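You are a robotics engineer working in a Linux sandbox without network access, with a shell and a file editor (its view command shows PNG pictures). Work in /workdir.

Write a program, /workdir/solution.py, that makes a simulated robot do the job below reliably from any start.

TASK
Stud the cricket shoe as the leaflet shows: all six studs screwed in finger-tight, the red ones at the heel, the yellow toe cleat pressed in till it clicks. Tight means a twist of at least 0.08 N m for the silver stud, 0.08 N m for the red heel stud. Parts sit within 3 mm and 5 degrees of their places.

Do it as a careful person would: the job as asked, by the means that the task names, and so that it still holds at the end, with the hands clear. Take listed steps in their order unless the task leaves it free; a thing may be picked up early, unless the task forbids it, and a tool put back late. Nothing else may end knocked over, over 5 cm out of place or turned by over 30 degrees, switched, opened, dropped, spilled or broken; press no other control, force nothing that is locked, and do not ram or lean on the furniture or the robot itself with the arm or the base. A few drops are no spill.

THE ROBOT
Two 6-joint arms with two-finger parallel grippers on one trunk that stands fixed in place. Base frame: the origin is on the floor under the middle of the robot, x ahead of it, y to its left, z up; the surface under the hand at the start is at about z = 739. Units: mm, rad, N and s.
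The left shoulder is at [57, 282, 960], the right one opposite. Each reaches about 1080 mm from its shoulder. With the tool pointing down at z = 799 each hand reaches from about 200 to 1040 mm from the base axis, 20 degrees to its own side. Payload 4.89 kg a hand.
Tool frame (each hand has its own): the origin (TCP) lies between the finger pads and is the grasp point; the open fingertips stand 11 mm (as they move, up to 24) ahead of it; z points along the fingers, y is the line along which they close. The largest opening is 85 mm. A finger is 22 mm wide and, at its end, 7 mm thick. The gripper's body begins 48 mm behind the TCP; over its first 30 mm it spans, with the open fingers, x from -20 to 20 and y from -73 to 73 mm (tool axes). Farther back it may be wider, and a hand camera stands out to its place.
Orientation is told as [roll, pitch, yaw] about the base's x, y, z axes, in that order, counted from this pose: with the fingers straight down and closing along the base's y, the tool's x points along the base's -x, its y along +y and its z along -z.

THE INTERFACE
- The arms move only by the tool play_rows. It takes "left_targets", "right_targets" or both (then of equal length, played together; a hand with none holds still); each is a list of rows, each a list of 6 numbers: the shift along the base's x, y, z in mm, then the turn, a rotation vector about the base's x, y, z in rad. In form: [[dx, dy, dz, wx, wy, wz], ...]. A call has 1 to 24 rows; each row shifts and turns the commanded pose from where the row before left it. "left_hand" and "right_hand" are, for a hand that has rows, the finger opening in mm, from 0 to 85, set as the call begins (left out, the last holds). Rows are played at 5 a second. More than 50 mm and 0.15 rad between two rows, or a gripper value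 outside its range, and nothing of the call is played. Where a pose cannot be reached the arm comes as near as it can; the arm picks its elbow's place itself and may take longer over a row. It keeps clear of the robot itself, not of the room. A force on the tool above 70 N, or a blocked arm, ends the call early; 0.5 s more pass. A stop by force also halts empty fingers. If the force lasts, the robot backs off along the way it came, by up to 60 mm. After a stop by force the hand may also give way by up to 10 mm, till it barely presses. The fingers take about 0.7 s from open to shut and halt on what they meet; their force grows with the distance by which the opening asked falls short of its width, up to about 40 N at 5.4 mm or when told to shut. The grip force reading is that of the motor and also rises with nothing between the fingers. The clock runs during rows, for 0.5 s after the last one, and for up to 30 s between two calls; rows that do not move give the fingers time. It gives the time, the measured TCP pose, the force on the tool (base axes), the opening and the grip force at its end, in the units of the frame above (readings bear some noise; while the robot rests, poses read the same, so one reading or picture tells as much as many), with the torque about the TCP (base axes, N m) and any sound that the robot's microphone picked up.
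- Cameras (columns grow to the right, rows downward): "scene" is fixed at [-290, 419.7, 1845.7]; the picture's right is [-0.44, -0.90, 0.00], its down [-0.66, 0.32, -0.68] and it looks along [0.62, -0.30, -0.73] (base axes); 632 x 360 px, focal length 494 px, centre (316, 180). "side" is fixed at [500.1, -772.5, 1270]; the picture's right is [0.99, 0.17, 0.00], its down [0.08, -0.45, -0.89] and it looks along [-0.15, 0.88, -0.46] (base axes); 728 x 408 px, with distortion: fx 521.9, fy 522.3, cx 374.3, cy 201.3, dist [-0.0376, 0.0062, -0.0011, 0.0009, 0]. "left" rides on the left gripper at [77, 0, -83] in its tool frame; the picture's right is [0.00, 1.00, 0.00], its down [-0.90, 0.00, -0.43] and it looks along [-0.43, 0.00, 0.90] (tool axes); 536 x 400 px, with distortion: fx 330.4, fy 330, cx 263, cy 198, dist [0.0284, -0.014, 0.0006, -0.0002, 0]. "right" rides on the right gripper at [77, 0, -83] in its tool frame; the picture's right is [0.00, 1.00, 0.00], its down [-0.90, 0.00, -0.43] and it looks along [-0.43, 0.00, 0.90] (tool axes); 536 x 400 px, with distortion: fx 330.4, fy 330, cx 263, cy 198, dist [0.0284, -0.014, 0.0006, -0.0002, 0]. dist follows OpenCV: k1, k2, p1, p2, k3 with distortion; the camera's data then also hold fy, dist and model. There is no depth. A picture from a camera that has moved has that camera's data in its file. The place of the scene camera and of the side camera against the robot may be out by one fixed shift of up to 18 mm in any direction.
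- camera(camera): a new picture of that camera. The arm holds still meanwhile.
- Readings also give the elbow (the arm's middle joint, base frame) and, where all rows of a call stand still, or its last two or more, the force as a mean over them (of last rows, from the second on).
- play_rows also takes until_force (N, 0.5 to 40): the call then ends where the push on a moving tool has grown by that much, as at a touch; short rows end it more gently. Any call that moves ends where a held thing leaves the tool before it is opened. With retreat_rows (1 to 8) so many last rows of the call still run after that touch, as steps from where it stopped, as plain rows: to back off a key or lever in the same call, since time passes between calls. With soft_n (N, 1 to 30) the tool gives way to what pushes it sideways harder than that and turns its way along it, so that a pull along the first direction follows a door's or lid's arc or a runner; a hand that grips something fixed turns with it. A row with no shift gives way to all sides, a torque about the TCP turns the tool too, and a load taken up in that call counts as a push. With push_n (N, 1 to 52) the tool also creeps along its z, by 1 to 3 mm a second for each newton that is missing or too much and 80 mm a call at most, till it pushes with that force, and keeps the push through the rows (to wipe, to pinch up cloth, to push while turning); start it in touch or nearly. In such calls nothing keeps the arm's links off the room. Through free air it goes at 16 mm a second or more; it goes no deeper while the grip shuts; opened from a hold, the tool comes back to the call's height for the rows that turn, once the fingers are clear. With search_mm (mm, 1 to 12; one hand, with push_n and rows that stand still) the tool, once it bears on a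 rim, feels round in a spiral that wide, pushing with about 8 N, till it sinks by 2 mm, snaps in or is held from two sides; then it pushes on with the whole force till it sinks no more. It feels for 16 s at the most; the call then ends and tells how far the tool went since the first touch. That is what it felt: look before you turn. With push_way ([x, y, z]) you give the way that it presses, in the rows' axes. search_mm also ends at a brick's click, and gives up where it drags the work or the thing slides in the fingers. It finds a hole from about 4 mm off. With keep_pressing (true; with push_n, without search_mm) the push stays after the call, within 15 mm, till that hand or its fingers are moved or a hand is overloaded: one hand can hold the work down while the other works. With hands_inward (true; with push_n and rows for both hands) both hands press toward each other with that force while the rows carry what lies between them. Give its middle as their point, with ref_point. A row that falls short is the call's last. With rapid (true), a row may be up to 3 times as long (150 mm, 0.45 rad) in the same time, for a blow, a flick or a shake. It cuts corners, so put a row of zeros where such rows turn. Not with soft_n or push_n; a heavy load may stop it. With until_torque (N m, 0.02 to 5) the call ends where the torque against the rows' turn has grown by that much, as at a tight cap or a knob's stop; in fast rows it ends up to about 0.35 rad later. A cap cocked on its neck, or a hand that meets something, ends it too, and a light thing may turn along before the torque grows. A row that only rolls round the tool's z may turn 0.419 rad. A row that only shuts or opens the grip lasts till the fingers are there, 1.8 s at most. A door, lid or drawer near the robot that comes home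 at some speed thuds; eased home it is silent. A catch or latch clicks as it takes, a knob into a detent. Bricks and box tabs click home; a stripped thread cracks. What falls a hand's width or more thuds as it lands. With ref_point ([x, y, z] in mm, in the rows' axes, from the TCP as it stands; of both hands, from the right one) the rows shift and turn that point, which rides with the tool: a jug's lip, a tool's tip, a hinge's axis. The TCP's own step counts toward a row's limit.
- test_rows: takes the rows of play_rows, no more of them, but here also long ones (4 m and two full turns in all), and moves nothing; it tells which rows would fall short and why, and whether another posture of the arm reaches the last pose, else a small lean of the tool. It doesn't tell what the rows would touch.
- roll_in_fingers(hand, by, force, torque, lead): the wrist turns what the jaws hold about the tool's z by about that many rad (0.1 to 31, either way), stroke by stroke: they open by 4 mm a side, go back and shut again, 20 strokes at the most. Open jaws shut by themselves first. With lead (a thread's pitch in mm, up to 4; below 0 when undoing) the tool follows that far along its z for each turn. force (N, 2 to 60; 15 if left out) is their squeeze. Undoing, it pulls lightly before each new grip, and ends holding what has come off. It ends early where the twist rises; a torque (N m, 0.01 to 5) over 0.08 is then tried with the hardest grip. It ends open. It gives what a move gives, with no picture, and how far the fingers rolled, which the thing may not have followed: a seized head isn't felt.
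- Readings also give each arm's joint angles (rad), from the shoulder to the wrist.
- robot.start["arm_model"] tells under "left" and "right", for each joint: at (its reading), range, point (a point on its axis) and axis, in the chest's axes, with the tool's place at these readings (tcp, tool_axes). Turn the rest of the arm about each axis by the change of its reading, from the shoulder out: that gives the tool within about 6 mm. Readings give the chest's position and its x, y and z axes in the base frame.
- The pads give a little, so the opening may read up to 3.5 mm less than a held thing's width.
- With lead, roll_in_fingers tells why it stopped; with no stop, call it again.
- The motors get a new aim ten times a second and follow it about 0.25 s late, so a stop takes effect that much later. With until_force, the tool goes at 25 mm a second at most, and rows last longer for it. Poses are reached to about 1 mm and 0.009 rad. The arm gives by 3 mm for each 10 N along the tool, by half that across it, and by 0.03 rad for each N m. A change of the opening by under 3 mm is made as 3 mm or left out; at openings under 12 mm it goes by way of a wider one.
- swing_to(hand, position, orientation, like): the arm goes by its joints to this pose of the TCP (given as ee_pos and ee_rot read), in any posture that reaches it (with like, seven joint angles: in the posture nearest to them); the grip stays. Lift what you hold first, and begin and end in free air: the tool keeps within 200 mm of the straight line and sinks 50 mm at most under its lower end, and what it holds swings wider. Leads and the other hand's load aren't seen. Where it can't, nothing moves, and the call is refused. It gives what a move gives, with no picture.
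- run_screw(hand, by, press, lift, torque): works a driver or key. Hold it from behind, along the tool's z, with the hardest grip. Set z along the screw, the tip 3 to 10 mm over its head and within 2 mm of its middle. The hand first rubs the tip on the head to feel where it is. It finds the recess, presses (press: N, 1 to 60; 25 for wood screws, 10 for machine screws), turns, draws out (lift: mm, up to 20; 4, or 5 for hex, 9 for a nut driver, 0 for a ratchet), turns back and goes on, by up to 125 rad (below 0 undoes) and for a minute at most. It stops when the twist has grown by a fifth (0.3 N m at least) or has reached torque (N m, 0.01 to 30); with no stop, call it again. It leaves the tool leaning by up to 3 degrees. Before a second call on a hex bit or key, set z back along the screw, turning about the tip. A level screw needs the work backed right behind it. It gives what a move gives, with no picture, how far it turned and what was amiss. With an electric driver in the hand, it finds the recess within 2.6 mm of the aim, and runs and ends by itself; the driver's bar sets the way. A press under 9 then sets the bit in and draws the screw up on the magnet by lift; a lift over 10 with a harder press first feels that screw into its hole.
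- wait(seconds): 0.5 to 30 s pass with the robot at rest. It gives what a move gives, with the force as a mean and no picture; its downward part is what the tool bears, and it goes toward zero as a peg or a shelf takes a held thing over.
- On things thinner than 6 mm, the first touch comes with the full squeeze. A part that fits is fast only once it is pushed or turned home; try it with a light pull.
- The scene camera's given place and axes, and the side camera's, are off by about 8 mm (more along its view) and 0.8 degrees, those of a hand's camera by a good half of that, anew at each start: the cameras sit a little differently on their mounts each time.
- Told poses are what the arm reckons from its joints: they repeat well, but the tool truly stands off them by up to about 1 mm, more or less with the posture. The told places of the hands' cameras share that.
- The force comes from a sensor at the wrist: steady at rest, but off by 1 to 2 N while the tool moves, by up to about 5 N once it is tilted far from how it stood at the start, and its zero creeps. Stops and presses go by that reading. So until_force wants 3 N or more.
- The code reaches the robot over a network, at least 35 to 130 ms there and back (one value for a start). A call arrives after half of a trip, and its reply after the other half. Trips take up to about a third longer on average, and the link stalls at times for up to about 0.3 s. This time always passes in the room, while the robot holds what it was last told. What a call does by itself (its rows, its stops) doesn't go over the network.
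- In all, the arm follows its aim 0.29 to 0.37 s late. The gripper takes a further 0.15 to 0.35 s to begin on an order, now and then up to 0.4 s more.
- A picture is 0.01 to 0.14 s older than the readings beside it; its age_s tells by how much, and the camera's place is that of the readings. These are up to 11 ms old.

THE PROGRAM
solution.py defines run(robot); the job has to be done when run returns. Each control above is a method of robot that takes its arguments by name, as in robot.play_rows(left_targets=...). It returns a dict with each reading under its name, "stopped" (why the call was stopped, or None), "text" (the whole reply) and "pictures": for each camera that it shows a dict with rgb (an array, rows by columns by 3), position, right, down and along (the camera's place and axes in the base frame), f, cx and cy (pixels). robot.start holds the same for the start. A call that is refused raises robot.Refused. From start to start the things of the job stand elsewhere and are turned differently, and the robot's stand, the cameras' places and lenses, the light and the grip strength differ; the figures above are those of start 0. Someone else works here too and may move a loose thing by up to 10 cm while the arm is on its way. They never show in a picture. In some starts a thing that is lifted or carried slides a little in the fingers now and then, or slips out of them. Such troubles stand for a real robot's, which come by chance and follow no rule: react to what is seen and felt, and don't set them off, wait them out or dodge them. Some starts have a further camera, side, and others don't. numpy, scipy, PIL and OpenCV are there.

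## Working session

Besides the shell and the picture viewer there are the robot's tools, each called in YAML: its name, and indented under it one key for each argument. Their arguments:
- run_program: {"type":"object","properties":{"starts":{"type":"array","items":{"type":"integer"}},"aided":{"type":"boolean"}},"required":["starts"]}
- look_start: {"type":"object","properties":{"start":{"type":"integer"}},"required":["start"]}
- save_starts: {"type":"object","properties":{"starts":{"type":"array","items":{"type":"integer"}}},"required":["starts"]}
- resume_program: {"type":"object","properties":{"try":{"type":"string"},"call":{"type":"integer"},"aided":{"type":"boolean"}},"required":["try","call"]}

Start 0 reads:
t: 0.0
left_ee_pos: [642.8, 275.1, 1096.1]
left_ee_rot: [0.002, 0.002, 0.0]
left_force: [0.0, 0.0, 0.0]
left_torque: [0.0, 0.0, 0.0]
left_gripper_width: 85.3
left_gripper_force: 0.0
left_joint angles: [0.019, 0.225, 0.0, 1.436, 1.662, 1.573, 0.019]
left_elbow: [154.8, 411.0, 1374.0]
right_ee_pos: [528.6, -187.1, 1118.4]
right_ee_rot: [0.0, 0.0, 0.0]
right_force: [0.0, 0.0, 0.0]
right_torque: [0.0, 0.0, 0.0]
right_gripper_width: 85.3
right_gripper_force: 0.1
right_joint angles: [0.202, 0.035, 0.0, 1.599, 1.632, 1.571, 0.202]
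right_elbow: [73.1, -409.9, 1385.0]
chest position: [-0.1, 0.0, 960.0]
chest axes: [[1.0, 0.0, 0.0], [0.0, 1.0, 0.0], [0.0, 0.0, 1.0]]
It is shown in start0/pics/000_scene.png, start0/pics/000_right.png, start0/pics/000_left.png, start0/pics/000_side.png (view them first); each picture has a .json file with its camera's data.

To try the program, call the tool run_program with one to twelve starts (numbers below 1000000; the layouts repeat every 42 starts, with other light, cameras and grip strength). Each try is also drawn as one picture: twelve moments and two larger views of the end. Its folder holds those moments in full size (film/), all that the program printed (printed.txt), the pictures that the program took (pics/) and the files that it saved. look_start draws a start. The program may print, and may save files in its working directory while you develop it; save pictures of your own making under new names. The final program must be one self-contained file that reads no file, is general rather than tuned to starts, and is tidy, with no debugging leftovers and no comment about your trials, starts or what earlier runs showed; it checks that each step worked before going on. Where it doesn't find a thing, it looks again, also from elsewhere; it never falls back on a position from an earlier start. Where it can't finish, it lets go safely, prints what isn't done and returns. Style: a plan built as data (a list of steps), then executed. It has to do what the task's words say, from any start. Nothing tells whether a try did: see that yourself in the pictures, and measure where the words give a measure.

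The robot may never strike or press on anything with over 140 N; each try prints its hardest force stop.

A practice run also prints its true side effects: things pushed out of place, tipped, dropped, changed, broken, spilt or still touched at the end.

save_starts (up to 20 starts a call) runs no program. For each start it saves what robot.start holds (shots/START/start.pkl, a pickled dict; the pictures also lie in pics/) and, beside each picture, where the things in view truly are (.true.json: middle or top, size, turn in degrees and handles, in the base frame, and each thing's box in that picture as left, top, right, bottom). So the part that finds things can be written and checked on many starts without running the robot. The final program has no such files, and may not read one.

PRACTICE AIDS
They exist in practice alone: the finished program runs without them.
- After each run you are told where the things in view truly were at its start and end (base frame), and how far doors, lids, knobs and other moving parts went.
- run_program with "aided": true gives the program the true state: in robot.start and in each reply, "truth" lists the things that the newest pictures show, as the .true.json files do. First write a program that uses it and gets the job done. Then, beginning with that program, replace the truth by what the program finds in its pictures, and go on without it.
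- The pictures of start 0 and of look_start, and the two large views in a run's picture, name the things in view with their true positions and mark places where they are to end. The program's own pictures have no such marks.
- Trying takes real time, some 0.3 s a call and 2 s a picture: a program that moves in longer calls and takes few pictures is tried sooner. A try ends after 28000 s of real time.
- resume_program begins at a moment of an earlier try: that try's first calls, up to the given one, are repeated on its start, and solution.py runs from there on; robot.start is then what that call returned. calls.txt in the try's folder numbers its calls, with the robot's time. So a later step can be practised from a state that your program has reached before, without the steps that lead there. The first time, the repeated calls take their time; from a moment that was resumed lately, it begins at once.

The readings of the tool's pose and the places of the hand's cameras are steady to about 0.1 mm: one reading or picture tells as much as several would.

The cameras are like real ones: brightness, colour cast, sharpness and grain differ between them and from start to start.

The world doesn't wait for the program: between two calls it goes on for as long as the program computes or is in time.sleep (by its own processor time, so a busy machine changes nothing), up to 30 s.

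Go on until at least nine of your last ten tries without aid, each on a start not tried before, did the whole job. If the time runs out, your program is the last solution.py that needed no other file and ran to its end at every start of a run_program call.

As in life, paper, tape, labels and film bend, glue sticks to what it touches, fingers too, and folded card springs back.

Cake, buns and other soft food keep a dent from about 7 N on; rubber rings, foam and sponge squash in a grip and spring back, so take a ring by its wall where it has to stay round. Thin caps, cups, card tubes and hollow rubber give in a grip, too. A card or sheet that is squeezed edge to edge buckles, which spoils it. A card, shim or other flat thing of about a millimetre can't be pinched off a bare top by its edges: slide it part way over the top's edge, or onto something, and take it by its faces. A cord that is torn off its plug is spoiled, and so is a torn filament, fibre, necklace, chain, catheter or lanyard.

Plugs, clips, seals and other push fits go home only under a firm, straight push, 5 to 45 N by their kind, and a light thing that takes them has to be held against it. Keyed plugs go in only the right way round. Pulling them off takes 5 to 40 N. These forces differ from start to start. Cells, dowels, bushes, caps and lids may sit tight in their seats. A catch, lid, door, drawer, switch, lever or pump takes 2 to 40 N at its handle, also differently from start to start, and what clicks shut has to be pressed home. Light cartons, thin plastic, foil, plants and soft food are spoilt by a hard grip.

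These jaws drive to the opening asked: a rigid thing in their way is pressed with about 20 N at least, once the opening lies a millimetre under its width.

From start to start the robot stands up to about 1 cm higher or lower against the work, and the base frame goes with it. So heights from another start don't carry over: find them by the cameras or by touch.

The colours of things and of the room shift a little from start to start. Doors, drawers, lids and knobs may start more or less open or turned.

```bash
cd /workdir; ls -laR . | head -50; cat start0/pics/*.json; nproc; python3 -c "import cv2, scipy, numpy; print(cv2.__version__, scipy.__version__, numpy.__version__)"
```

```text
.:
total 16
drwxr-xr-x  4 agent agent 4096 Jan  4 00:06 .
drwxr-xr-x 22 root  root  4096 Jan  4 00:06 ..
drwxr-xr-x  2 agent agent 4096 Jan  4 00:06 pics
drwxr-xr-x  3 agent agent 4096 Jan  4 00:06 start0

./pics:
total 8
drwxr-xr-x 2 agent agent 4096 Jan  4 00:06 .
drwxr-xr-x 4 agent agent 4096 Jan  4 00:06 ..

./start0:
total 12
drwxr-xr-x 3 agent agent 4096 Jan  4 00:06 .
drwxr-xr-x 4 agent agent 4096 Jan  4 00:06 ..
drwxr-xr-x 2 agent agent 4096 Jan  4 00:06 pics

./start0/pics:
total 1348
drwxr-xr-x 2 agent agent   4096 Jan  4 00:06 .
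drwxr-xr-x 3 agent agent   4096 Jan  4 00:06 ..
-rw-r--r-- 1 agent agent    270 Jan  1  1970 000_left.json
-rw-r--r-- 1 agent agent 272344 Jan  1  1970 000_left.png
-rw-r--r-- 1 agent agent    273 Jan  1  1970 000_right.json
-rw-r--r-- 1 agent agent 324039 Jan  1  1970 000_right.png
-rw-r--r-- 1 agent agent    198 Jan  1  1970 000_scene.json
-rw-r--r-- 1 agent agent 323585 Jan  1  1970 000_scene.png
-rw-r--r-- 1 agent agent    273 Jan  1  1970 000_side.json
-rw-r--r-- 1 agent agent 424358 Jan  1  1970 000_side.png
{"position": [564.8, 275.0, 1179.2], "right": [0.0009, 1.0, 0.0009], "down": [0.9033, -0.0011, 0.4289], "along": [0.4289, 0.0005, -0.9033], "f": 330.4, "cx": 263.0, "cy": 198.0, "fy": 330.0, "dist": [0.0284, -0.014, 0.0006, -0.0002, 0], "model": "radial", "age_s": 0.05}{"position": [452.2, -187.0, 1200.9], "right": [0.0019, 1.0, 0.0004], "down": [0.9029, -0.0018, 0.4298], "along": [0.4298, -0.0004, -0.9029], "f": 330.4, "cx": 263.0, "cy": 198.0, "fy": 330.0, "dist": [0.0284, -0.014, 0.0006, -0.0002, 0], "model": "radial", "age_s": 0.047}{"position": [-290.0, 419.7, 1845.7], "right": [-0.4352, -0.9003, 0.0], "down": [-0.6573, 0.3177, -0.6834], "along": [0.6152, -0.2974, -0.7301], "f": 494.5, "cx": 316.0, "cy": 180.0, "age_s": 0.065}{"position": [500.1, -772.5, 1270.0], "right": [0.9854, 0.17, 0.0], "down": [0.0775, -0.4491, -0.8901], "along": [-0.1513, 0.8772, -0.4557], "f": 521.9, "cx": 374.3, "cy": 201.3, "fy": 522.3, "dist": [-0.0376, 0.0062, -0.0011, 0.0009, 0], "model": "radial", "age_s": 0.105}2
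4.12.0 1.16.1 2.3.5
```

View /workdir/start0/pics/000_scene.png

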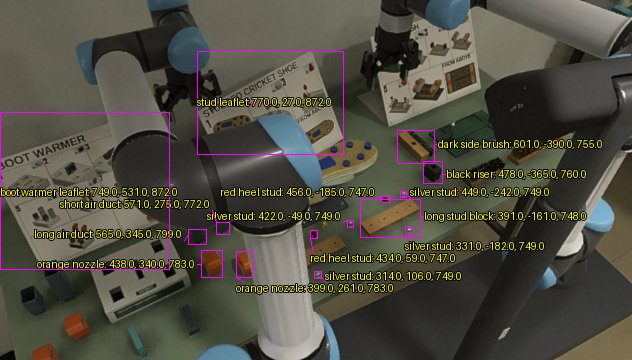

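View /workdir/start0/pics/000_right.png

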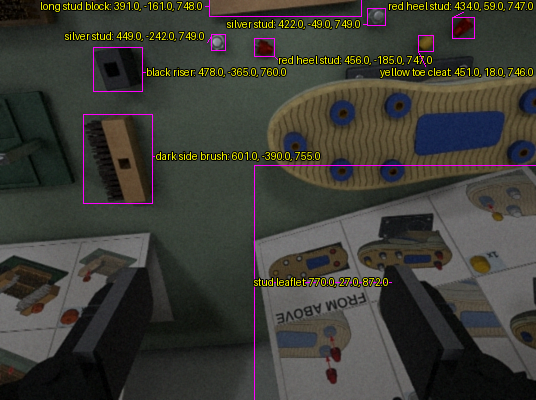

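View /workdir/start0/pics/000_left.png

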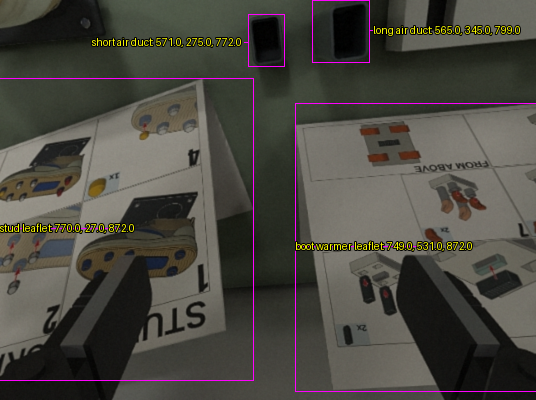

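View /workdir/start0/pics/000_side.png

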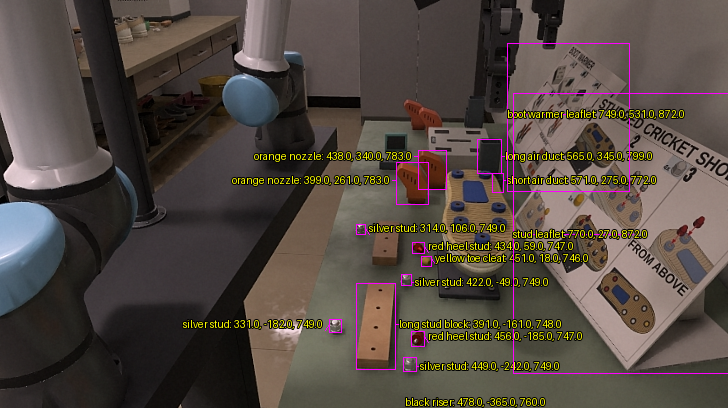

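save_starts:
  starts: [0,1,2,3,4,5,6,7,8,9,10,11,12,13,14,15,16,17,18,19]

```text
shots/0: start.pkl, pics/000_scene.true.json, pics/000_right.true.json, pics/000_left.true.json, pics/000_side.true.json
shots/1: start.pkl, pics/000_scene.true.json, pics/000_right.true.json, pics/000_left.true.json, pics/000_side.true.json
shots/2: start.pkl, pics/000_scene.true.json, pics/000_right.true.json, pics/000_left.true.json, pics/000_side.true.json
shots/3: start.pkl, pics/000_scene.true.json, pics/000_right.true.json, pics/000_left.true.json, pics/000_side.true.json
shots/4: start.pkl, pics/000_scene.true.json, pics/000_right.true.json, pics/000_left.true.json, pics/000_side.true.json
shots/5: start.pkl, pics/000_scene.true.json, pics/000_right.true.json, pics/000_left.true.json, pics/000_side.true.json
shots/6: start.pkl, pics/000_scene.true.json, pics/000_right.true.json, pics/000_left.true.json, pics/000_side.true.json
shots/7: start.pkl, pics/000_scene.true.json, pics/000_right.true.json, pics/000_left.true.json, pics/000_side.true.json
shots/8: start.pkl, pics/000_scene.true.json, pics/000_right.true.json, pics/000_left.true.json, pics/000_side.true.json
shots/9: start.pkl, pics/000_scene.true.json, pics/000_right.true.json, pics/000_left.true.json, pics/000_side.true.json
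shots/10: start.pkl, pics/000_scene.true.json, pics/000_right.true.json, pics/000_left.true.json, pics/000_side.true.json
shots/11: start.pkl, pics/000_scene.true.json, pics/000_right.true.json, pics/000_left.true.json, pics/000_side.true.json
shots/12: start.pkl, pics/000_scene.true.json, pics/000_right.true.json, pics/000_left.true.json, pics/000_side.true.json
shots/13: start.pkl, pics/000_scene.true.json, pics/000_right.true.json, pics/000_left.true.json, pics/000_side.true.json
shots/14: start.pkl, pics/000_scene.true.json, pics/000_right.true.json, pics/000_left.true.json, pics/000_side.true.json
shots/15: start.pkl, pics/000_scene.true.json, pics/000_right.true.json, pics/000_left.true.json, pics/000_side.true.json
shots/16: start.pkl, pics/000_scene.true.json, pics/000_right.true.json, pics/000_left.true.json, pics/000_side.true.json
shots/17: start.pkl, pics/000_scene.true.json, pics/000_right.true.json, pics/000_left.true.json, pics/000_side.true.json
shots/18: start.pkl, pics/000_scene.true.json, pics/000_right.true.json, pics/000_left.true.json, pics/000_side.true.json
shots/19: start.pkl, pics/000_scene.true.json, pics/000_right.true.json, pics/000_left.true.json, pics/000_side.true.json
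```

```bash
cd /workdir; ls shots/0/pics; for f in shots/0/pics/*.true.json; do echo $f; cat $f; echo; done; python3 -c "
import pickle
d=pickle.load(open('shots/0/start.pkl','rb'))
for k,v in d.items():
    if k!='pictures': print(k,v)
for k,v in d['pictures'].items(): print(k,{a:(b if a!='rgb' else b.shape) for a,b in v.items()})
"
```

```text
000_left.json
000_left.png
000_left.true.json
000_right.json
000_right.png
000_right.true.json
000_scene.json
000_scene.png
000_scene.true.json
000_side.json
000_side.png
000_side.true.json
shots/0/pics/000_left.true.json
{"time_s": 0.0, "things": [{"name": "silver stud", "centre": [314.0, 106.0, 749.0], "size": [18.0, 18.0, 20.0], "yaw": 20.0, "tilt": 0, "foot_top_z": [739.0, 758.0]}, {"name": "silver stud", "centre": [422.0, -49.0, 749.0], "size": [18.0, 18.0, 20.0], "yaw": -107.0, "tilt": 0, "foot_top_z": [739.0, 758.0]}, {"name": "silver stud", "centre": [331.0, -182.0, 749.0], "size": [18.0, 18.0, 20.0], "yaw": -40.0, "tilt": 0, "foot_top_z": [739.0, 758.0]}, {"name": "silver stud", "centre": [449.0, -242.0, 749.0], "size": [18.0, 18.0, 20.0], "yaw": 22.0, "tilt": 0, "foot_top_z": [739.0, 758.0]}, {"name": "red heel stud", "centre": [434.0, 59.0, 747.0], "size": [18.0, 18.0, 24.0], "yaw": -39.0, "tilt": 99, "foot_top_z": [736.0, 757.0]}, {"name": "red heel stud", "centre": [456.0, -185.0, 747.0], "size": [18.0, 18.0, 24.0], "yaw": 73.0, "tilt": 99, "foot_top_z": [736.0, 757.0]}, {"name": "yellow toe cleat", "centre": [451.0, 18.0, 746.0], "size": [15.0, 15.0, 18.0], "yaw": -40.0, "tilt": 90, "foot_top_z": [739.0, 754.0]}, {"name": "long air duct", "centre": [565.0, 345.0, 799.0], "size": [33.0, 45.0, 121.0], "yaw": -82.0, "tilt": 0, "foot_top_z": [739.0, 860.0], "box": [312, 0, 369, 62]}, {"name": "short air duct", "centre":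 [571.0, 275.0, 772.0], "size": [33.0, 45.0, 66.0], "yaw": -82.0, "tilt": 0, "foot_top_z": [739.0, 805.0], "box": [248, 14, 284, 66]}, {"name": "orange nozzle", "centre": [438.0, 340.0, 783.0], "size": [33.0, 68.0, 88.0], "yaw": -87.0, "tilt": 0, "foot_top_z": [739.0, 827.0]}, {"name": "boot warmer leaflet", "centre": [749.0, 531.0, 872.0], "size": [420.0, 193.0, 265.0], "yaw": -85.0, "tilt": 0, "foot_top_z": [739.0, 1004.0], "box": [295, 103, 541, 391]}, {"name": "stud leaflet", "centre": [770.0, 27.0, 872.0], "size": [420.0, 193.0, 265.0], "yaw": -72.0, "tilt": 0, "foot_top_z": [739.0, 1004.0], "box": [-15, 78, 253, 380]}, {"name": "orange nozzle", "centre": [399.0, 261.0, 783.0], "size": [33.0, 68.0, 88.0], "yaw": -87.0, "tilt": 0, "foot_top_z": [739.0, 827.0]}, {"name": "long stud block", "centre": [391.0, -161.0, 748.0], "size": [175.0, 44.0, 18.0], "yaw": -85.0, "tilt": 0, "foot_top_z": [739.0, 757.0]}, {"name": "black riser", "centre": [478.0, -365.0, 760.0], "size": [30.0, 44.0, 43.0], "yaw": -81.0, "tilt": 0, "foot_top_z": [739.0, 782.0]}, {"name": "dark side brush", "centre": [601.0, -390.0, 755.0], "size": [56.0, 120.0, 32.0], "yaw": -85.0, "tilt": 0, "foot_top_z": [739.0, 771.0]}]}
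shots/0/pics/000_right.true.json
{"time_s": 0.0, "things": [{"name": "silver stud", "centre": [314.0, 106.0, 749.0], "size": [18.0, 18.0, 20.0], "yaw": 20.0, "tilt": 0, "foot_top_z": [739.0, 758.0]}, {"name": "silver stud", "centre": [422.0, -49.0, 749.0], "size": [18.0, 18.0, 20.0], "yaw": -107.0, "tilt": 0, "foot_top_z": [739.0, 758.0], "box": [367, 8, 385, 25]}, {"name": "silver stud", "centre": [331.0, -182.0, 749.0], "size": [18.0, 18.0, 20.0], "yaw": -40.0, "tilt": 0, "foot_top_z": [739.0, 758.0]}, {"name": "silver stud", "centre": [449.0, -242.0, 749.0], "size": [18.0, 18.0, 20.0], "yaw": 22.0, "tilt": 0, "foot_top_z": [739.0, 758.0], "box": [211, 34, 225, 50]}, {"name": "red heel stud", "centre": [434.0, 59.0, 747.0], "size": [18.0, 18.0, 24.0], "yaw": -39.0, "tilt": 99, "foot_top_z": [736.0, 757.0], "box": [452, 17, 474, 38]}, {"name": "red heel stud", "centre": [456.0, -185.0, 747.0], "size": [18.0, 18.0, 24.0], "yaw": 73.0, "tilt": 99, "foot_top_z": [736.0, 757.0], "box": [254, 38, 274, 56]}, {"name": "yellow toe cleat", "centre": [451.0, 18.0, 746.0], "size": [15.0, 15.0, 18.0], "yaw": -40.0, "tilt": 90, "foot_top_z": [739.0, 754.0], "box": [418, 35, 433, 51]}, {"name": "long air duct", "centre": [565.0, 345.0, 799.0], "size": [33.0, 45.0, 121.0], "yaw": -82.0, "tilt": 0, "foot_top_z": [739.0, 860.0]}, {"name": "short air duct", "centre": [571.0, 275.0, 772.0], "size": [33.0, 45.0, 66.0], "yaw": -82.0, "tilt": 0, "foot_top_z": [739.0, 805.0]}, {"name": "orange nozzle", "centre": [438.0, 340.0, 783.0], "size": [33.0, 68.0, 88.0], "yaw": -87.0, "tilt": 0, "foot_top_z": [739.0, 827.0]}, {"name": "boot warmer leaflet", "centre": [749.0, 531.0, 872.0], "size": [420.0, 193.0, 265.0], "yaw": -85.0, "tilt": 0, "foot_top_z": [739.0, 1004.0]}, {"name": "stud leaflet",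 "centre": [770.0, 27.0, 872.0], "size": [420.0, 193.0, 265.0], "yaw": -72.0, "tilt": 0, "foot_top_z": [739.0, 1004.0], "box": [254, 165, 541, 403]}, {"name": "orange nozzle", "centre": [399.0, 261.0, 783.0], "size": [33.0, 68.0, 88.0], "yaw": -87.0, "tilt": 0, "foot_top_z": [739.0, 827.0]}, {"name": "long stud block", "centre": [391.0, -161.0, 748.0], "size": [175.0, 44.0, 18.0], "yaw": -85.0, "tilt": 0, "foot_top_z": [739.0, 757.0], "box": [209, -6, 361, 16]}, {"name": "black riser", "centre": [478.0, -365.0, 760.0], "size": [30.0, 44.0, 43.0], "yaw": -81.0, "tilt": 0, "foot_top_z": [739.0, 782.0], "box": [93, 47, 142, 91]}, {"name": "dark side brush", "centre": [601.0, -390.0, 755.0], "size": [56.0, 120.0, 32.0], "yaw": -85.0, "tilt": 0, "foot_top_z": [739.0, 771.0], "box": [83, 114, 152, 203]}]}
shots/0/pics/000_scene.true.json
{"time_s": 0.0, "things": [{"name": "silver stud", "centre": [314.0, 106.0, 749.0], "size": [18.0, 18.0, 20.0], "yaw": 20.0, "tilt": 0, "foot_top_z": [739.0, 758.0], "box": [314, 271, 321, 278]}, {"name": "silver stud", "centre": [422.0, -49.0, 749.0], "size": [18.0, 18.0, 20.0], "yaw": -107.0, "tilt": 0, "foot_top_z": [739.0, 758.0], "box": [347, 220, 353, 227]}, {"name": "silver stud", "centre": [331.0, -182.0, 749.0], "size": [18.0, 18.0, 20.0], "yaw": -40.0, "tilt": 0, "foot_top_z": [739.0, 758.0], "box": [405, 226, 412, 234]}, {"name": "silver stud", "centre": [449.0, -242.0, 749.0], "size": [18.0, 18.0, 20.0], "yaw": 22.0, "tilt": 0, "foot_top_z": [739.0, 758.0], "box": [400, 191, 406, 197]}, {"name": "red heel stud", "centre": [434.0, 59.0, 747.0], "size": [18.0, 18.0, 24.0], "yaw": -39.0, "tilt": 99, "foot_top_z": [736.0, 757.0], "box": [310, 230, 317, 238]}, {"name": "red heel stud", "centre": [456.0, -185.0, 747.0], "size": [18.0, 18.0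, 24.0], "yaw": 73.0, "tilt": 99, "foot_top_z": [736.0, 757.0], "box": [381, 196, 390, 202]}, {"name": "yellow toe cleat", "centre": [451.0, 18.0, 746.0], "size": [15.0, 15.0, 18.0], "yaw": -40.0, "tilt": 90, "foot_top_z": [739.0, 754.0]}, {"name": "long air duct", "centre": [565.0, 345.0, 799.0], "size": [33.0, 45.0, 121.0], "yaw": -82.0, "tilt": 0, "foot_top_z": [739.0, 860.0], "box": [188, 229, 206, 244]}, {"name": "short air duct", "centre": [571.0, 275.0, 772.0], "size": [33.0, 45.0, 66.0], "yaw": -82.0, "tilt": 0, "foot_top_z": [739.0, 805.0], "box": [216, 222, 229, 234]}, {"name": "orange nozzle", "centre": [438.0, 340.0, 783.0], "size": [33.0, 68.0, 88.0], "yaw": -87.0, "tilt": 0, "foot_top_z": [739.0, 827.0], "box": [201, 250, 222, 277]}, {"name": "boot warmer leaflet", "centre": [749.0, 531.0, 872.0], "size": [420.0, 193.0, 265.0], "yaw": -85.0, "tilt": 0, "foot_top_z": [739.0, 1004.0], "box": [0, 112, 169, 269]}, {"name": "stud leaflet", "centre": [770.0, 27.0, 872.0], "size": [420.0, 193.0, 265.0], "yaw": -72.0, "tilt": 0, "foot_top_z": [739.0, 1004.0], "box": [197, 51, 343, 154]}, {"name": "orange nozzle", "centre": [399.0, 261.0, 783.0], "size": [33.0, 68.0, 88.0], "yaw": -87.0, "tilt": 0, "foot_top_z": [739.0, 827.0], "box": [236, 251, 252, 277]}, {"name": "long stud block", "centre": [391.0, -161.0, 748.0], "size": [175.0, 44.0, 18.0], "yaw": -85.0, "tilt": 0, "foot_top_z": [739.0, 757.0], "box": [360, 199, 420, 237]}, {"name": "black riser", "centre": [478.0, -365.0, 760.0], "size": [30.0, 44.0, 43.0], "yaw": -81.0, "tilt": 0, "foot_top_z": [739.0, 782.0], "box": [423, 161, 442, 183]}, {"name": "dark side brush", "centre": [601.0, -390.0, 755.0], "size": [56.0, 120.0, 32.0], "yaw": -85.0, "tilt": 0, "foot_top_z": [739.0, 771.0], "box": [397, 130, 434, 163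]}]}
shots/0/pics/000_side.true.json
{"time_s": 0.0, "things": [{"name": "silver stud", "centre": [314.0, 106.0, 749.0], "size": [18.0, 18.0, 20.0], "yaw": 20.0, "tilt": 0, "foot_top_z": [739.0, 758.0], "box": [356, 224, 365, 234]}, {"name": "silver stud", "centre": [422.0, -49.0, 749.0], "size": [18.0, 18.0, 20.0], "yaw": -107.0, "tilt": 0, "foot_top_z": [739.0, 758.0], "box": [401, 274, 411, 285]}, {"name": "silver stud", "centre": [331.0, -182.0, 749.0], "size": [18.0, 18.0, 20.0], "yaw": -40.0, "tilt": 0, "foot_top_z": [739.0, 758.0], "box": [329, 319, 341, 332]}, {"name": "silver stud", "centre": [449.0, -242.0, 749.0], "size": [18.0, 18.0, 20.0], "yaw": 22.0, "tilt": 0, "foot_top_z": [739.0, 758.0], "box": [403, 357, 416, 371]}, {"name": "red heel stud", "centre": [434.0, 59.0, 747.0], "size": [18.0, 18.0, 24.0], "yaw": -39.0, "tilt": 99, "foot_top_z": [736.0, 757.0], "box": [412, 242, 424, 253]}, {"name": "red heel stud", "centre": [456.0, -185.0, 747.0], "size": [18.0, 18.0, 24.0], "yaw": 73.0, "tilt": 99, "foot_top_z": [736.0, 757.0], "box": [411, 331, 424, 346]}, {"name": "yellow toe cleat", "centre": [451.0, 18.0, 746.0], "size": [15.0, 15.0, 18.0], "yaw": -40.0, "tilt": 90, "foot_top_z": [739.0, 754.0], "box": [421, 256, 431, 266]}, {"name": "long air duct", "centre": [565.0, 345.0, 799.0], "size": [33.0, 45.0, 121.0], "yaw": -82.0, "tilt": 0, "foot_top_z": [739.0, 860.0], "box": [477, 139, 501, 173]}, {"name": "short air duct", "centre": [571.0, 275.0, 772.0], "size": [33.0, 45.0, 66.0], "yaw": -82.0, "tilt": 0, "foot_top_z": [739.0, 805.0], "box": [492, 173, 503, 192]}, {"name": "orange nozzle", "centre": [438.0, 340.0, 783.0], "size": [33.0, 68.0, 88.0], "yaw": -87.0, "tilt": 0, "foot_top_z": [739.0, 827.0], "box": [418, 150, 446, 189]}, {"name": "boot warmer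 leaflet", "centre": [749.0, 531.0, 872.0], "size": [420.0, 193.0, 265.0], "yaw": -85.0, "tilt": 0, "foot_top_z": [739.0, 1004.0], "box": [507, 43, 629, 191]}, {"name": "stud leaflet", "centre": [770.0, 27.0, 872.0], "size": [420.0, 193.0, 265.0], "yaw": -72.0, "tilt": 0, "foot_top_z": [739.0, 1004.0], "box": [513, 93, 754, 373]}, {"name": "orange nozzle", "centre": [399.0, 261.0, 783.0], "size": [33.0, 68.0, 88.0], "yaw": -87.0, "tilt": 0, "foot_top_z": [739.0, 827.0], "box": [396, 162, 428, 204]}, {"name": "long stud block", "centre": [391.0, -161.0, 748.0], "size": [175.0, 44.0, 18.0], "yaw": -85.0, "tilt": 0, "foot_top_z": [739.0, 757.0], "box": [356, 283, 395, 369]}, {"name": "black riser", "centre": [478.0, -365.0, 760.0], "size": [30.0, 44.0, 43.0], "yaw": -81.0, "tilt": 0, "foot_top_z": [739.0, 782.0], "box": [405, 414, 443, 417]}, {"name": "dark side brush", "centre": [601.0, -390.0, 755.0], "size": [56.0, 120.0, 32.0], "yaw": -85.0, "tilt": 0, "foot_top_z": [739.0, 771.0]}]}
stopped None
text t: 0.0
left_ee_pos: [642.8, 275.1, 1096.1]
left_ee_rot: [0.002, 0.002, 0.0]
left_force: [0.0, 0.0, 0.0]
left_torque: [0.0, 0.0, 0.0]
left_gripper_width: 85.3
left_gripper_force: 0.0
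left_joint angles: [0.019, 0.225, 0.0, 1.436, 1.662, 1.573, 0.019]
left_elbow: [154.8, 411.0, 1374.0]
right_ee_pos: [528.6, -187.1, 1118.4]
right_ee_rot: [0.0, 0.0, 0.0]
right_force: [0.0, 0.0, 0.0]
right_torque: [0.0, 0.0, 0.0]
right_gripper_width: 85.3
right_gripper_force: 0.1
right_joint angles: [0.202, 0.035, 0.0, 1.599, 1.632, 1.571, 0.202]
right_elbow: [73.1, -409.9, 1385.0]
chest position: [-0.1, 0.0, 960.0]
chest axes: [[1.0, 0.0, 0.0], [0.0, 1.0, 0.0], [0.0, 0.0, 1.0]]
t 0.0
left_ee_pos [642.8, 275.1, 1096.1]
left_ee_rot [0.002, 0.002, 0.0]
left_force [0.0, 0.0, 0.0]
left_torque [0.0, 0.0, 0.0]
left_gripper_width 85.3
left_gripper_force 0.0
left_joint angles [0.019, 0.225, 0.0, 1.436, 1.662, 1.573, 0.019]
left_elbow [154.8, 411.0, 1374.0]
right_ee_pos [528.6, -187.1, 1118.4]
right_ee_rot [0.0, 0.0, 0.0]
right_force [0.0, 0.0, 0.0]
right_torque [0.0, 0.0, 0.0]
right_gripper_width 85.3
right_gripper_force 0.1
right_joint angles [0.202, 0.035, 0.0, 1.599, 1.632, 1.571, 0.202]
right_elbow [73.1, -409.9, 1385.0]
chest position [-0.1, 0.0, 960.0]
chest axes [[1.0, 0.0, 0.0], [0.0, 1.0, 0.0], [0.0, 0.0, 1.0]]
arm_model {'left': {'at': [0.01868, 0.22602, 0.0, 1.43658, 1.66138, 1.57167, 0.01902], 'range': [[-2.96706, 2.96706], [-1.65806, 1.95477], [0.0, 0.0], [0.03491, 2.86234], [-1.15192, 4.76475], [-2.96706, 2.96706], [-3.05433, 3.05433]], 'point': [[60.0, 420.0, 0.0], [57.4, 282.0, 0.0], [57.4, 282.0, 0.0], [155.1, 411.2, 414.2], [545.4, 403.9, 378.3], [543.0, 276.9, 378.3], [642.9, 275.2, 278.2]], 'axis': [[0.0, 0.0, -1.0], [0.0187, 0.9998, 0.0], [0.0, 0.0, 0.0], [0.0187, 0.9998, 0.0], [-0.0187, -0.9998, 0.0], [0.9998, -0.0187, -0.0011], [0.0011, -0.0009, 1.0]], 'slides': [False, False, False, False, False, False, False], 'tcp': [642.7, 275.3, 136.1], 'tool_axes': [[-1.0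, -0.0003, 0.0011], [-0.0003, 1.0, 0.0009], [-0.0011, 0.0009, -1.0]]}, 'right': {'at': [0.20263, 0.03456, 0.0, 1.59785, 1.63206, 1.5708, 0.20316], 'range': [[-2.96706, 2.96706], [-1.65806, 1.95477], [0.0, 0.0], [0.03491, 2.86234], [-1.15192, 4.76475], [-2.96706, 2.96706], [-3.05433, 3.05433]], 'point': [[60.0, -420.0, 0.0], [32.2, -284.8, 0.0], [32.2, -284.8, 0.0], [73.0, -410.2, 424.7], [456.3, -331.4, 400.5], [430.7, -207.0, 400.5], [528.6, -186.9, 300.5]], 'axis': [[0.0, 0.0, 1.0], [-0.2012, 0.9795, 0.0], [0.0, 0.0, 0.0], [-0.2012, 0.9795, 0.0], [0.2012, -0.9795, 0.0], [-0.9795, -0.2012, 0.0005], [-0.0005, -0.0002, -1.0]], 'slides': [False, False, False, False, False, False, False], 'tcp': [528.5, -187.0, 158.4], 'tool_axes': [[-1.0, 0.0006, 0.0005], [0.0006, 1.0, -0.0002], [-0.0005, -0.0002, -1.0]]}}
scene {'position': array([-290. ,  419.7, 1845.7]), 'right': array([-0.4352, -0.9003,  0.    ]), 'down': array([-0.6573,  0.3177, -0.6834]), 'along': array([ 0.6152, -0.2974, -0.7301]), 'f': 494.5, 'cx': 316.0, 'cy': 180.0, 'age_s': 0.065, 'rgb': (360, 632, 3)}
right {'position': array([ 452.2, -187. , 1200.9]), 'right': array([1.9e-03, 1.0e+00, 4.0e-04]), 'down': array([ 0.9029, -0.0018,  0.4298]), 'along': array([ 4.298e-01, -4.000e-04, -9.029e-01]), 'f': 330.4, 'cx': 263.0, 'cy': 198.0, 'fy': 330.0, 'dist': array([ 0.0284, -0.014 ,  0.0006, -0.0002,  0.    ]), 'model': 'radial', 'age_s': 0.047, 'rgb': (400, 536, 3)}
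left {'position': array([ 564.8,  275. , 1179.2]), 'right': array([9.e-04, 1.e+00, 9.e-04]), 'down': array([ 0.9033, -0.0011,  0.4289]), 'along': array([ 4.289e-01,  5.000e-04, -9.033e-01]), 'f': 330.4, 'cx': 263.0, 'cy': 198.0, 'fy': 330.0, 'dist': array([ 0.0284, -0.014 ,  0.0006, -0.0002,  0.    ]), 'model': 'radial', 'age_s': 0.05, 'rgb': (400, 536, 3)}
side {'position': array([ 500.1, -772.5, 1270. ]), 'right': array([0.9854, 0.17  , 0.    ]), 'down': array([ 0.0775, -0.4491, -0.8901]), 'along': array([-0.1513,  0.8772, -0.4557]), 'f': 521.9, 'cx': 374.3, 'cy': 201.3, 'fy': 522.3, 'dist': array([-0.0376,  0.0062, -0.0011,  0.0009,  0.    ]), 'model': 'radial', 'age_s': 0.105, 'rgb': (408, 728, 3)}
```

save_starts:
  starts: [20,21,22,23,24,25,26,27,28,29,30,31,32,33,34,35,36,37,38,39]

```text
shots/20: start.pkl, pics/000_scene.true.json, pics/000_right.true.json, pics/000_left.true.json, pics/000_side.true.json
shots/21: start.pkl, pics/000_scene.true.json, pics/000_right.true.json, pics/000_left.true.json, pics/000_side.true.json
shots/22: start.pkl, pics/000_scene.true.json, pics/000_right.true.json, pics/000_left.true.json, pics/000_side.true.json
shots/23: start.pkl, pics/000_scene.true.json, pics/000_right.true.json, pics/000_left.true.json, pics/000_side.true.json
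shots/24: start.pkl, pics/000_scene.true.json, pics/000_right.true.json, pics/000_left.true.json, pics/000_side.true.json
shots/25: start.pkl, pics/000_scene.true.json, pics/000_right.true.json, pics/000_left.true.json, pics/000_side.true.json
shots/26: start.pkl, pics/000_scene.true.json, pics/000_right.true.json, pics/000_left.true.json, pics/000_side.true.json
shots/27: start.pkl, pics/000_scene.true.json, pics/000_right.true.json, pics/000_left.true.json, pics/000_side.true.json
shots/28: start.pkl, pics/000_scene.true.json, pics/000_right.true.json, pics/000_left.true.json, pics/000_side.true.json
shots/29: start.pkl, pics/000_scene.true.json, pics/000_right.true.json, pics/000_left.true.json, pics/000_side.true.json
shots/30: start.pkl, pics/000_scene.true.json, pics/000_right.true.json, pics/000_left.true.json, pics/000_side.true.json
shots/31: start.pkl, pics/000_scene.true.json, pics/000_right.true.json, pics/000_left.true.json, pics/000_side.true.json
shots/32: start.pkl, pics/000_scene.true.json, pics/000_right.true.json, pics/000_left.true.json, pics/000_side.true.json
shots/33: start.pkl, pics/000_scene.true.json, pics/000_right.true.json, pics/000_left.true.json, pics/000_side.true.json
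shots/34: start.pkl, pics/000_scene.true.json, pics/000_right.true.json, pics/000_left.true.json, pics/000_side.true.json
shots/35: start.pkl, pics/000_scene.true.json, pics/000_right.true.json, pics/000_left.true.json, pics/000_side.true.json
shots/36: start.pkl, pics/000_scene.true.json, pics/000_right.true.json, pics/000_left.true.json, pics/000_side.true.json
shots/37: start.pkl, pics/000_scene.true.json, pics/000_right.true.json, pics/000_left.true.json, pics/000_side.true.json
shots/38: start.pkl, pics/000_scene.true.json, pics/000_right.true.json, pics/000_left.true.json, pics/000_side.true.json
shots/39: start.pkl, pics/000_scene.true.json, pics/000_right.true.json, pics/000_left.true.json, pics/000_side.true.json
```

```bash
cd /workdir; cat > /tmp/ls.py <<'E'
import json,pickle,glob,os
for s in range(40):
    d=pickle.load(open(f'shots/{s}/start.pkl','rb'))
    t=json.load(open(f'shots/{s}/pics/000_scene.true.json'))['things']
    print('==',s,list(d['pictures']),d['left_ee_pos'],d['left_ee_rot'],d['right_ee_pos'],d['right_ee_rot'],d['chest position'])
    o=[]
    for x in t:
        if any(k in x['name'] for k in ['stud','cleat','shoe','last']):
            print('   ',x['name'],x['centre'],x['size'],x['yaw'],x['tilt'],x['foot_top_z'],{k:v for k,v in x.items() if k not in('name','centre','size','yaw','tilt','foot_top_z','box')})
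        else: o.append(x['name'])
    print('   other:',o)
E
python3 /tmp/ls.py > /tmp/all.txt; head -130 /tmp/all.txt
```

```text
== 0 ['scene', 'right', 'left', 'side'] [642.8, 275.1, 1096.1] [0.002, 0.002, 0.0] [528.6, -187.1, 1118.4] [0.0, 0.0, 0.0] [-0.1, 0.0, 960.0]
    silver stud [314.0, 106.0, 749.0] [18.0, 18.0, 20.0] 20.0 0 [739.0, 758.0] {}
    silver stud [422.0, -49.0, 749.0] [18.0, 18.0, 20.0] -107.0 0 [739.0, 758.0] {}
    silver stud [331.0, -182.0, 749.0] [18.0, 18.0, 20.0] -40.0 0 [739.0, 758.0] {}
    silver stud [449.0, -242.0, 749.0] [18.0, 18.0, 20.0] 22.0 0 [739.0, 758.0] {}
    red heel stud [434.0, 59.0, 747.0] [18.0, 18.0, 24.0] -39.0 99 [736.0, 757.0] {}
    red heel stud [456.0, -185.0, 747.0] [18.0, 18.0, 24.0] 73.0 99 [736.0, 757.0] {}
    yellow toe cleat [451.0, 18.0, 746.0] [15.0, 15.0, 18.0] -40.0 90 [739.0, 754.0] {}
    stud leaflet [770.0, 27.0, 872.0] [420.0, 193.0, 265.0] -72.0 0 [739.0, 1004.0] {}
    long stud block [391.0, -161.0, 748.0] [175.0, 44.0, 18.0] -85.0 0 [739.0, 757.0] {}
   other: ['long air duct', 'short air duct', 'orange nozzle', 'boot warmer leaflet', 'orange nozzle', 'black riser', 'dark side brush']
== 1 ['scene', 'right', 'left', 'side'] [459.8, 114.9, 1182.0] [0.0, 0.0, 0.0] [485.0, -281.0, 1096.1] [0.002, 0.002, 0.0] [0.0, -0.0, 959.9]
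    silver stud [301.0, 114.0, 755.0] [18.0, 18.0, 20.0] 157.0 0 [745.0, 765.0] {}
    silver stud [399.0, -151.0, 755.0] [18.0, 18.0, 20.0] 89.0 0 [745.0, 765.0] {}
    silver stud [381.0, -201.0, 755.0] [18.0, 18.0, 20.0] -53.0 0 [745.0, 765.0] {}
    silver stud [352.0, -341.0, 755.0] [18.0, 18.0, 20.0] 88.0 0 [745.0, 765.0] {}
    red heel stud [251.0, 58.0, 753.0] [18.0, 18.0, 24.0] -123.0 99 [743.0, 764.0] {}
    red heel stud [359.0, -289.0, 753.0] [18.0, 18.0, 24.0] -18.0 99 [743.0, 764.0] {}
    yellow toe cleat [254.0, -32.0, 753.0] [15.0, 15.0, 18.0] -157.0 90 [745.0, 760.0] {}
    stud leaflet [739.0, -203.0, 878.0] [420.0, 193.0, 265.0] -100.0 0 [745.0, 1011.0] {}
    long stud block [317.0, -197.0, 754.0] [175.0, 44.0, 18.0] -92.0 0 [745.0, 763.0] {}
   other: ['black riser', 'dark side brush', 'orange nozzle', 'orange clamp knob', 'long air duct', 'short air duct', 'orange nozzle']
== 2 ['scene', 'right', 'left', 'side'] [563.1, 346.7, 1189.4] [0.0, 0.0, 0.0] [525.7, -193.9, 1121.2] [0.0, 0.0, 0.0] [-0.1, 0.1, 960.0]
    silver stud [407.0, 180.0, 749.0] [18.0, 18.0, 20.0] 173.0 0 [740.0, 759.0] {}
    silver stud [448.0, -20.0, 749.0] [18.0, 18.0, 20.0] 6.0 0 [740.0, 759.0] {}
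    silver stud [305.0, -94.0, 749.0] [18.0, 18.0, 20.0] 75.0 0 [740.0, 759.0] {}
    silver stud [406.0, -229.0, 749.0] [18.0, 18.0, 20.0] 37.0 0 [740.0, 759.0] {}
    red heel stud [316.0, 96.0, 747.0] [18.0, 18.0, 24.0] 117.0 99 [737.0, 758.0] {}
    red heel stud [420.0, -115.0, 747.0] [18.0, 18.0, 24.0] 80.0 99 [737.0, 758.0] {}
    yellow toe cleat [404.0, 56.0, 747.0] [15.0, 15.0, 18.0] 169.0 90 [740.0, 755.0] {}
    long stud block [378.0, -109.0, 749.0] [175.0, 44.0, 18.0] -85.0 0 [740.0, 758.0] {}
   other: ['black riser', 'dark side brush', 'long air duct', 'short air duct', 'orange clamp knob', 'orange nozzle', 'orange nozzle']
== 3 ['scene', 'right', 'left', 'side'] [614.6, 323.0, 1144.0] [0.0, 0.0, 0.0] [493.8, -264.0, 1118.9] [0.002, 0.002, 0.002] [0.1, 0.0, 960.0]
    silver stud [435.0, 121.0, 744.0] [18.0, 18.0, 20.0] 97.0 0 [734.0, 754.0] {}
    silver stud [521.0, -69.0, 744.0] [18.0, 18.0, 20.0] -103.0 0 [734.0, 754.0] {}
    silver stud [543.0, -121.0, 744.0] [18.0, 18.0, 20.0] 145.0 127 [731.0, 757.0] {}
    silver stud [489.0, -301.0, 744.0] [18.0, 18.0, 20.0] 16.0 0 [734.0, 754.0] {}
    red heel stud [567.0, 54.0, 742.0] [18.0, 18.0, 24.0] 93.0 99 [731.0, 753.0] {}
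    red heel stud [398.0, -235.0, 742.0] [18.0, 18.0, 24.0] -7.0 99 [731.0, 753.0] {}
    yellow toe cleat [439.0, 57.0, 742.0] [15.0, 15.0, 18.0] 120.0 90 [733.0, 750.0] {}
    long stud block [471.0, -182.0, 743.0] [175.0, 44.0, 18.0] -100.0 0 [734.0, 752.0] {}
   other: ['orange nozzle', 'long air duct', 'orange nozzle', 'black riser', 'orange clamp knob', 'boot warmer base', 'short air duct', 'filter hood']
== 4 ['scene', 'right', 'left', 'side'] [564.1, 392.0, 1108.1] [0.0, 0.0, 0.0] [473.8, -27.5, 1133.3] [0.0, 0.0, 0.0] [-0.0, -0.1, 959.9]
    silver stud [338.0, 259.0, 750.0] [18.0, 18.0, 20.0] -113.0 0 [740.0, 759.0] {}
    silver stud [287.0, -21.0, 750.0] [18.0, 18.0, 20.0] 66.0 0 [740.0, 759.0] {}
    silver stud [270.0, -74.0, 750.0] [18.0, 18.0, 20.0] -16.0 0 [740.0, 759.0] {}
    silver stud [401.0, -141.0, 750.0] [18.0, 18.0, 20.0] 66.0 0 [740.0, 759.0] {}
    red heel stud [381.0, 131.0, 748.0] [18.0, 18.0, 24.0] -99.0 99 [737.0, 758.0] {}
    red heel stud [276.0, -112.0, 748.0] [18.0, 18.0, 24.0] 59.0 99 [737.0, 758.0] {}
    yellow toe cleat [243.0, 110.0, 747.0] [15.0, 15.0, 18.0] -175.0 90 [740.0, 755.0] {}
    stud leaflet [668.0, 31.0, 873.0] [420.0, 193.0, 265.0] -99.0 0 [740.0, 1005.0] {}
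    long stud block [339.0, -90.0, 749.0] [175.0, 44.0, 18.0] -87.0 0 [740.0, 758.0] {}
    short stud block [327.0, 140.0, 749.0] [130.0, 44.0, 18.0] -87.0 0 [740.0, 758.0] {}
   other: ['long air duct', 'short air duct', 'orange nozzle', 'boot warmer leaflet', 'orange nozzle', 'boot warmer base']
== 5 ['scene', 'right', 'left', 'side'] [514.2, 223.2, 1124.1] [0.0, 0.0, 0.0] [525.3, -195.4, 1171.3] [0.0, 0.0, 0.0] [0.1, 0.1, 960.0]
    silver stud [729.0, 215.0, 752.0] [18.0, 18.0, 20.0] 55.0 0 [742.0, 761.0] {}
    silver stud [635.0, -64.0, 752.0] [18.0, 18.0, 20.0] -169.0 0 [742.0, 761.0] {}
    silver stud [653.0, -196.0, 752.0] [18.0, 18.0, 20.0] -87.0 0 [742.0, 761.0] {}
    silver stud [642.0, -265.0, 752.0] [18.0, 18.0, 20.0] 6.0 0 [742.0, 761.0] {}
    red heel stud [666.0, 119.0, 750.0] [18.0, 18.0, 24.0] -176.0 99 [739.0, 760.0] {}
    red heel stud [610.0, -222.0, 750.0] [18.0, 18.0, 24.0] -22.0 99 [739.0, 760.0] {}
    yellow toe cleat [778.0, 43.0, 749.0] [15.0, 15.0, 18.0] -69.0 90 [742.0, 757.0] {}
   other: ['orange nozzle']
== 6 ['scene', 'right', 'left', 'side'] [509.9, 309.6, 1149.2] [0.0, 0.0, 0.0] [532.0, -176.7, 1083.4] [0.0, 0.002, -0.002] [-0.1, -0.1, 960.0]
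    silver stud [339.0, 219.0, 743.0] [18.0, 18.0, 20.0] -167.0 0 [733.0, 752.0] {}
    silver stud [296.0, -16.0, 743.0] [18.0, 18.0, 20.0] 48.0 0 [733.0, 752.0] {}
    silver stud [413.0, -98.0, 743.0] [18.0, 18.0, 20.0] 24.0 0 [733.0, 752.0] {}
    silver stud [311.0, -238.0, 743.0] [18.0, 18.0, 20.0] 85.0 0 [733.0, 752.0] {}
    red heel stud [304.0, 110.0, 741.0] [18.0, 18.0, 24.0] 29.0 99 [730.0, 751.0] {}
    red heel stud [420.0, -168.0, 741.0] [18.0, 18.0, 24.0] -124.0 99 [730.0, 751.0] {}
    yellow toe cleat [425.0, 88.0, 740.0] [15.0, 15.0, 18.0] 51.0 90 [733.0, 748.0] {}
    stud leaflet [778.0, -67.0, 866.0] [420.0, 193.0, 265.0] -81.0 0 [733.0, 998.0] {}
    long stud block [343.0, -130.0, 742.0] [175.0, 44.0, 18.0] -90.0 0 [733.0, 751.0] {}
   other: ['long air duct', 'orange nozzle', 'black riser', 'dark side brush', 'short air duct', 'orange nozzle', 'orange clamp knob']
== 7 ['scene', 'right', 'left', 'side'] [540.4, 148.8, 1171.2] [0.0, 0.0, 0.0] [504.8, -244.3, 1170.6] [0.0, -0.002, 0.003] [0.1, -0.2, 960.1]
    silver stud [702.0, 115.0, 755.0] [18.0, 18.0, 20.0] -41.0 0 [745.0, 764.0] {}
    silver stud [685.0, -95.0, 755.0] [18.0, 18.0, 20.0] 21.0 0 [745.0, 764.0] {}
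    silver stud [694.0, -159.0, 755.0] [18.0, 18.0, 20.0] 121.0 0 [745.0, 764.0] {}
    silver stud [551.0, -240.0, 755.0] [18.0, 18.0, 20.0] -58.0 0 [745.0, 764.0] {}
    red heel stud [711.0, -7.0, 754.0] [18.0, 18.0, 24.0] -164.0 113 [739.0, 769.0] {}
    red heel stud [658.0, -234.0, 753.0] [18.0, 18.0, 24.0] -77.0 99 [742.0, 763.0] {}
    yellow toe cleat [705.0, -42.0, 752.0] [15.0, 15.0, 18.0] 163.0 90 [745.0, 760.0] {}
    long stud block [618.0, -179.0, 754.0] [175.0, 44.0, 18.0] -93.0 0 [745.0, 763.0] {}
    short stud block [630.0, 51.0, 754.0] [130.0, 44.0, 18.0] -93.0 0 [745.0, 763.0] {}
   other: ['orange nozzle', 'orange clamp knob']
== 8 ['scene', 'right', 'left', 'side'] [526.5, 192.1, 1160.1] [0.0, 0.0, 0.0] [509.7, -232.7, 1192.3] [0.0, 0.0, 0.0] [0.0, 0.1, 960.0]
    silver stud [720.0, 142.0, 747.0] [18.0, 18.0, 20.0] -96.0 0 [737.0, 756.0] {}
    silver stud [648.0, -51.0, 747.0] [18.0, 18.0, 20.0] 149.0 0 [737.0, 756.0] {}
    silver stud [708.0, -124.0, 745.0] [18.0, 18.0, 20.0] -90.0 99 [735.0, 755.0] {}
    silver stud [619.0, -255.0, 745.0] [18.0, 18.0, 20.0] 100.0 99 [732.0, 758.0] {}
    red heel stud [741.0, 99.0, 745.0] [18.0, 18.0, 24.0] -119.0 99 [734.0, 755.0] {}
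    red heel stud [750.0, -159.0, 745.0] [18.0, 18.0, 24.0] -175.0 99 [734.0, 755.0] {}
    yellow toe cleat [733.0, 1.0, 744.0] [15.0, 15.0, 18.0] 141.0 90 [737.0, 752.0] {}
   other: ['orange nozzle']
== 9 ['scene', 'right', 'left', 'side'] [542.7, 140.2, 1168.0] [0.0, 0.0, 0.0] [494.9, -262.9, 1125.1] [0.0, 0.0, 0.0] [0.0, -0.0, 959.8]
    silver stud [367.0, 136.0, 754.0] [18.0, 18.0, 20.0] -2.0 99 [744.0, 764.0] {}
    silver stud [334.0, -137.0, 755.0] [18.0, 18.0, 20.0] 82.0 0 [746.0, 765.0] {}
    silver stud [299.0, -187.0, 755.0] [18.0, 18.0, 20.0] 172.0 0 [746.0, 765.0] {}
    silver stud [324.0, -298.0, 755.0] [18.0, 18.0, 20.0] 167.0 0 [746.0, 765.0] {}
    red heel stud [375.0, -41.0, 753.0] [18.0, 18.0, 24.0] -75.0 99 [740.0, 767.0] {}
    red heel stud [436.0, -239.0, 753.0] [18.0, 18.0, 24.0] -140.0 99 [743.0, 764.0] {}
    yellow toe cleat [310.0, -93.0, 753.0] [15.0, 15.0, 18.0] -151.0 90 [746.0, 761.0] {}
    long stud block [389.0, -223.0, 755.0] [175.0, 44.0, 18.0] -88.0 0 [746.0, 764.0] {}
   other: ['long air duct', 'black riser', 'orange nozzle', 'short air duct', 'orange nozzle', 'dark side brush', 'orange clamp knob']
== 10 ['scene', 'right', 'left', 'side'] [511.8, 228.4, 1193.1] [0.0, 0.002, 0.0] [567.6, -283.1, 1114.4] [0.0, 0.0, 0.0] [-0.0, 0.0, 960.0]
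    silver stud [713.0, 105.0, 752.0] [18.0, 18.0, 20.0] 143.0 0 [742.0, 761.0] {}
    silver stud [671.0, -99.0, 750.0] [18.0, 18.0, 20.0] 82.0 99 [740.0, 760.0] {}
    silver stud [555.0, -89.0, 752.0] [18.0, 18.0, 20.0] 127.0 0 [742.0, 761.0] {}
    silver stud [606.0, -263.0, 752.0] [18.0, 18.0, 20.0] 86.0 0 [742.0, 761.0] {}
    red heel stud [632.0, 48.0, 767.0] [18.0, 18.0, 24.0] -97.0 0 [754.0, 779.0] {}
    red heel stud [670.0, -163.0, 750.0] [18.0, 18.0, 24.0] 22.0 99 [739.0, 760.0] {}
    yellow toe cleat [569.0, 56.0, 749.0] [15.0, 15.0, 18.0] 61.0 90 [742.0, 757.0] {}
    long stud block [614.0, -136.0, 751.0] [175.0, 44.0, 18.0] -96.0 0 [742.0, 760.0] {}
   other: ['black riser', 'orange clamp knob', 'flat tread brush', 'dark side brush']
== 11 ['scene', 'right', 'left', 'side'] [570.3, 241.3, 1154.3] [0.0, 0.0, 0.0] [524.3, -197.5, 1185.0] [0.0, 0.0, 0.0] [0.0, 0.0, 959.9]
    silver stud [368.0, 133.0, 743.0] [18.0, 18.0, 20.0] 157.0 0 [734.0, 753.0] {}
    silver stud [304.0, -75.0, 743.0] [18.0, 18.0, 20.0] 161.0 0 [734.0, 753.0] {}
    silver stud [341.0, -128.0, 743.0] [18.0, 18.0, 20.0] 176.0 0 [734.0, 753.0] {}
    silver stud [326.0, -339.0, 743.0] [18.0, 18.0, 20.0] 36.0 0 [734.0, 753.0] {}
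    red heel stud [339.0, 28.0, 741.0] [18.0, 18.0, 24.0] -163.0 99 [731.0, 752.0] {}
    red heel stud [435.0, -206.0, 741.0] [18.0, 18.0, 24.0] -108.0 99 [731.0, 752.0] {}
    yellow toe cleat [441.0, 3.0, 741.0] [15.0, 15.0, 18.0] 11.0 90 [734.0, 749.0] {}
   other: ['long air duct', 'orange nozzle', 'orange nozzle', 'short air duct', 'boot warmer base']
== 12 ['scene', 'right', 'left', 'side'] [464.0, 97.5, 1191.2] [0.0, 0.0, 0.0] [600.0, -387.9, 1163.4] [0.0, 0.0, 0.0] [0.0, 0.1, 959.9]
    silver stud [348.0, 102.0, 751.0] [18.0, 18.0, 20.0] -90.0 0 [741.0, 760.0] {}
    silver stud [390.0, -124.0, 751.0] [18.0, 18.0, 20.0] 107.0 0 [741.0, 760.0] {}
    silver stud [260.0, -180.0, 751.0] [18.0, 18.0, 20.0] 135.0 0 [741.0, 760.0] {}
    silver stud [420.0, -295.0, 751.0] [18.0, 18.0, 20.0] -63.0 0 [741.0, 760.0] {}
    red heel stud [387.0, -16.0, 749.0] [18.0, 18.0, 24.0] -144.0 99 [738.0, 759.0] {}
    red heel stud [329.0, -297.0, 749.0] [18.0, 18.0, 24.0] -170.0 99 [735.0, 762.0] {}
```

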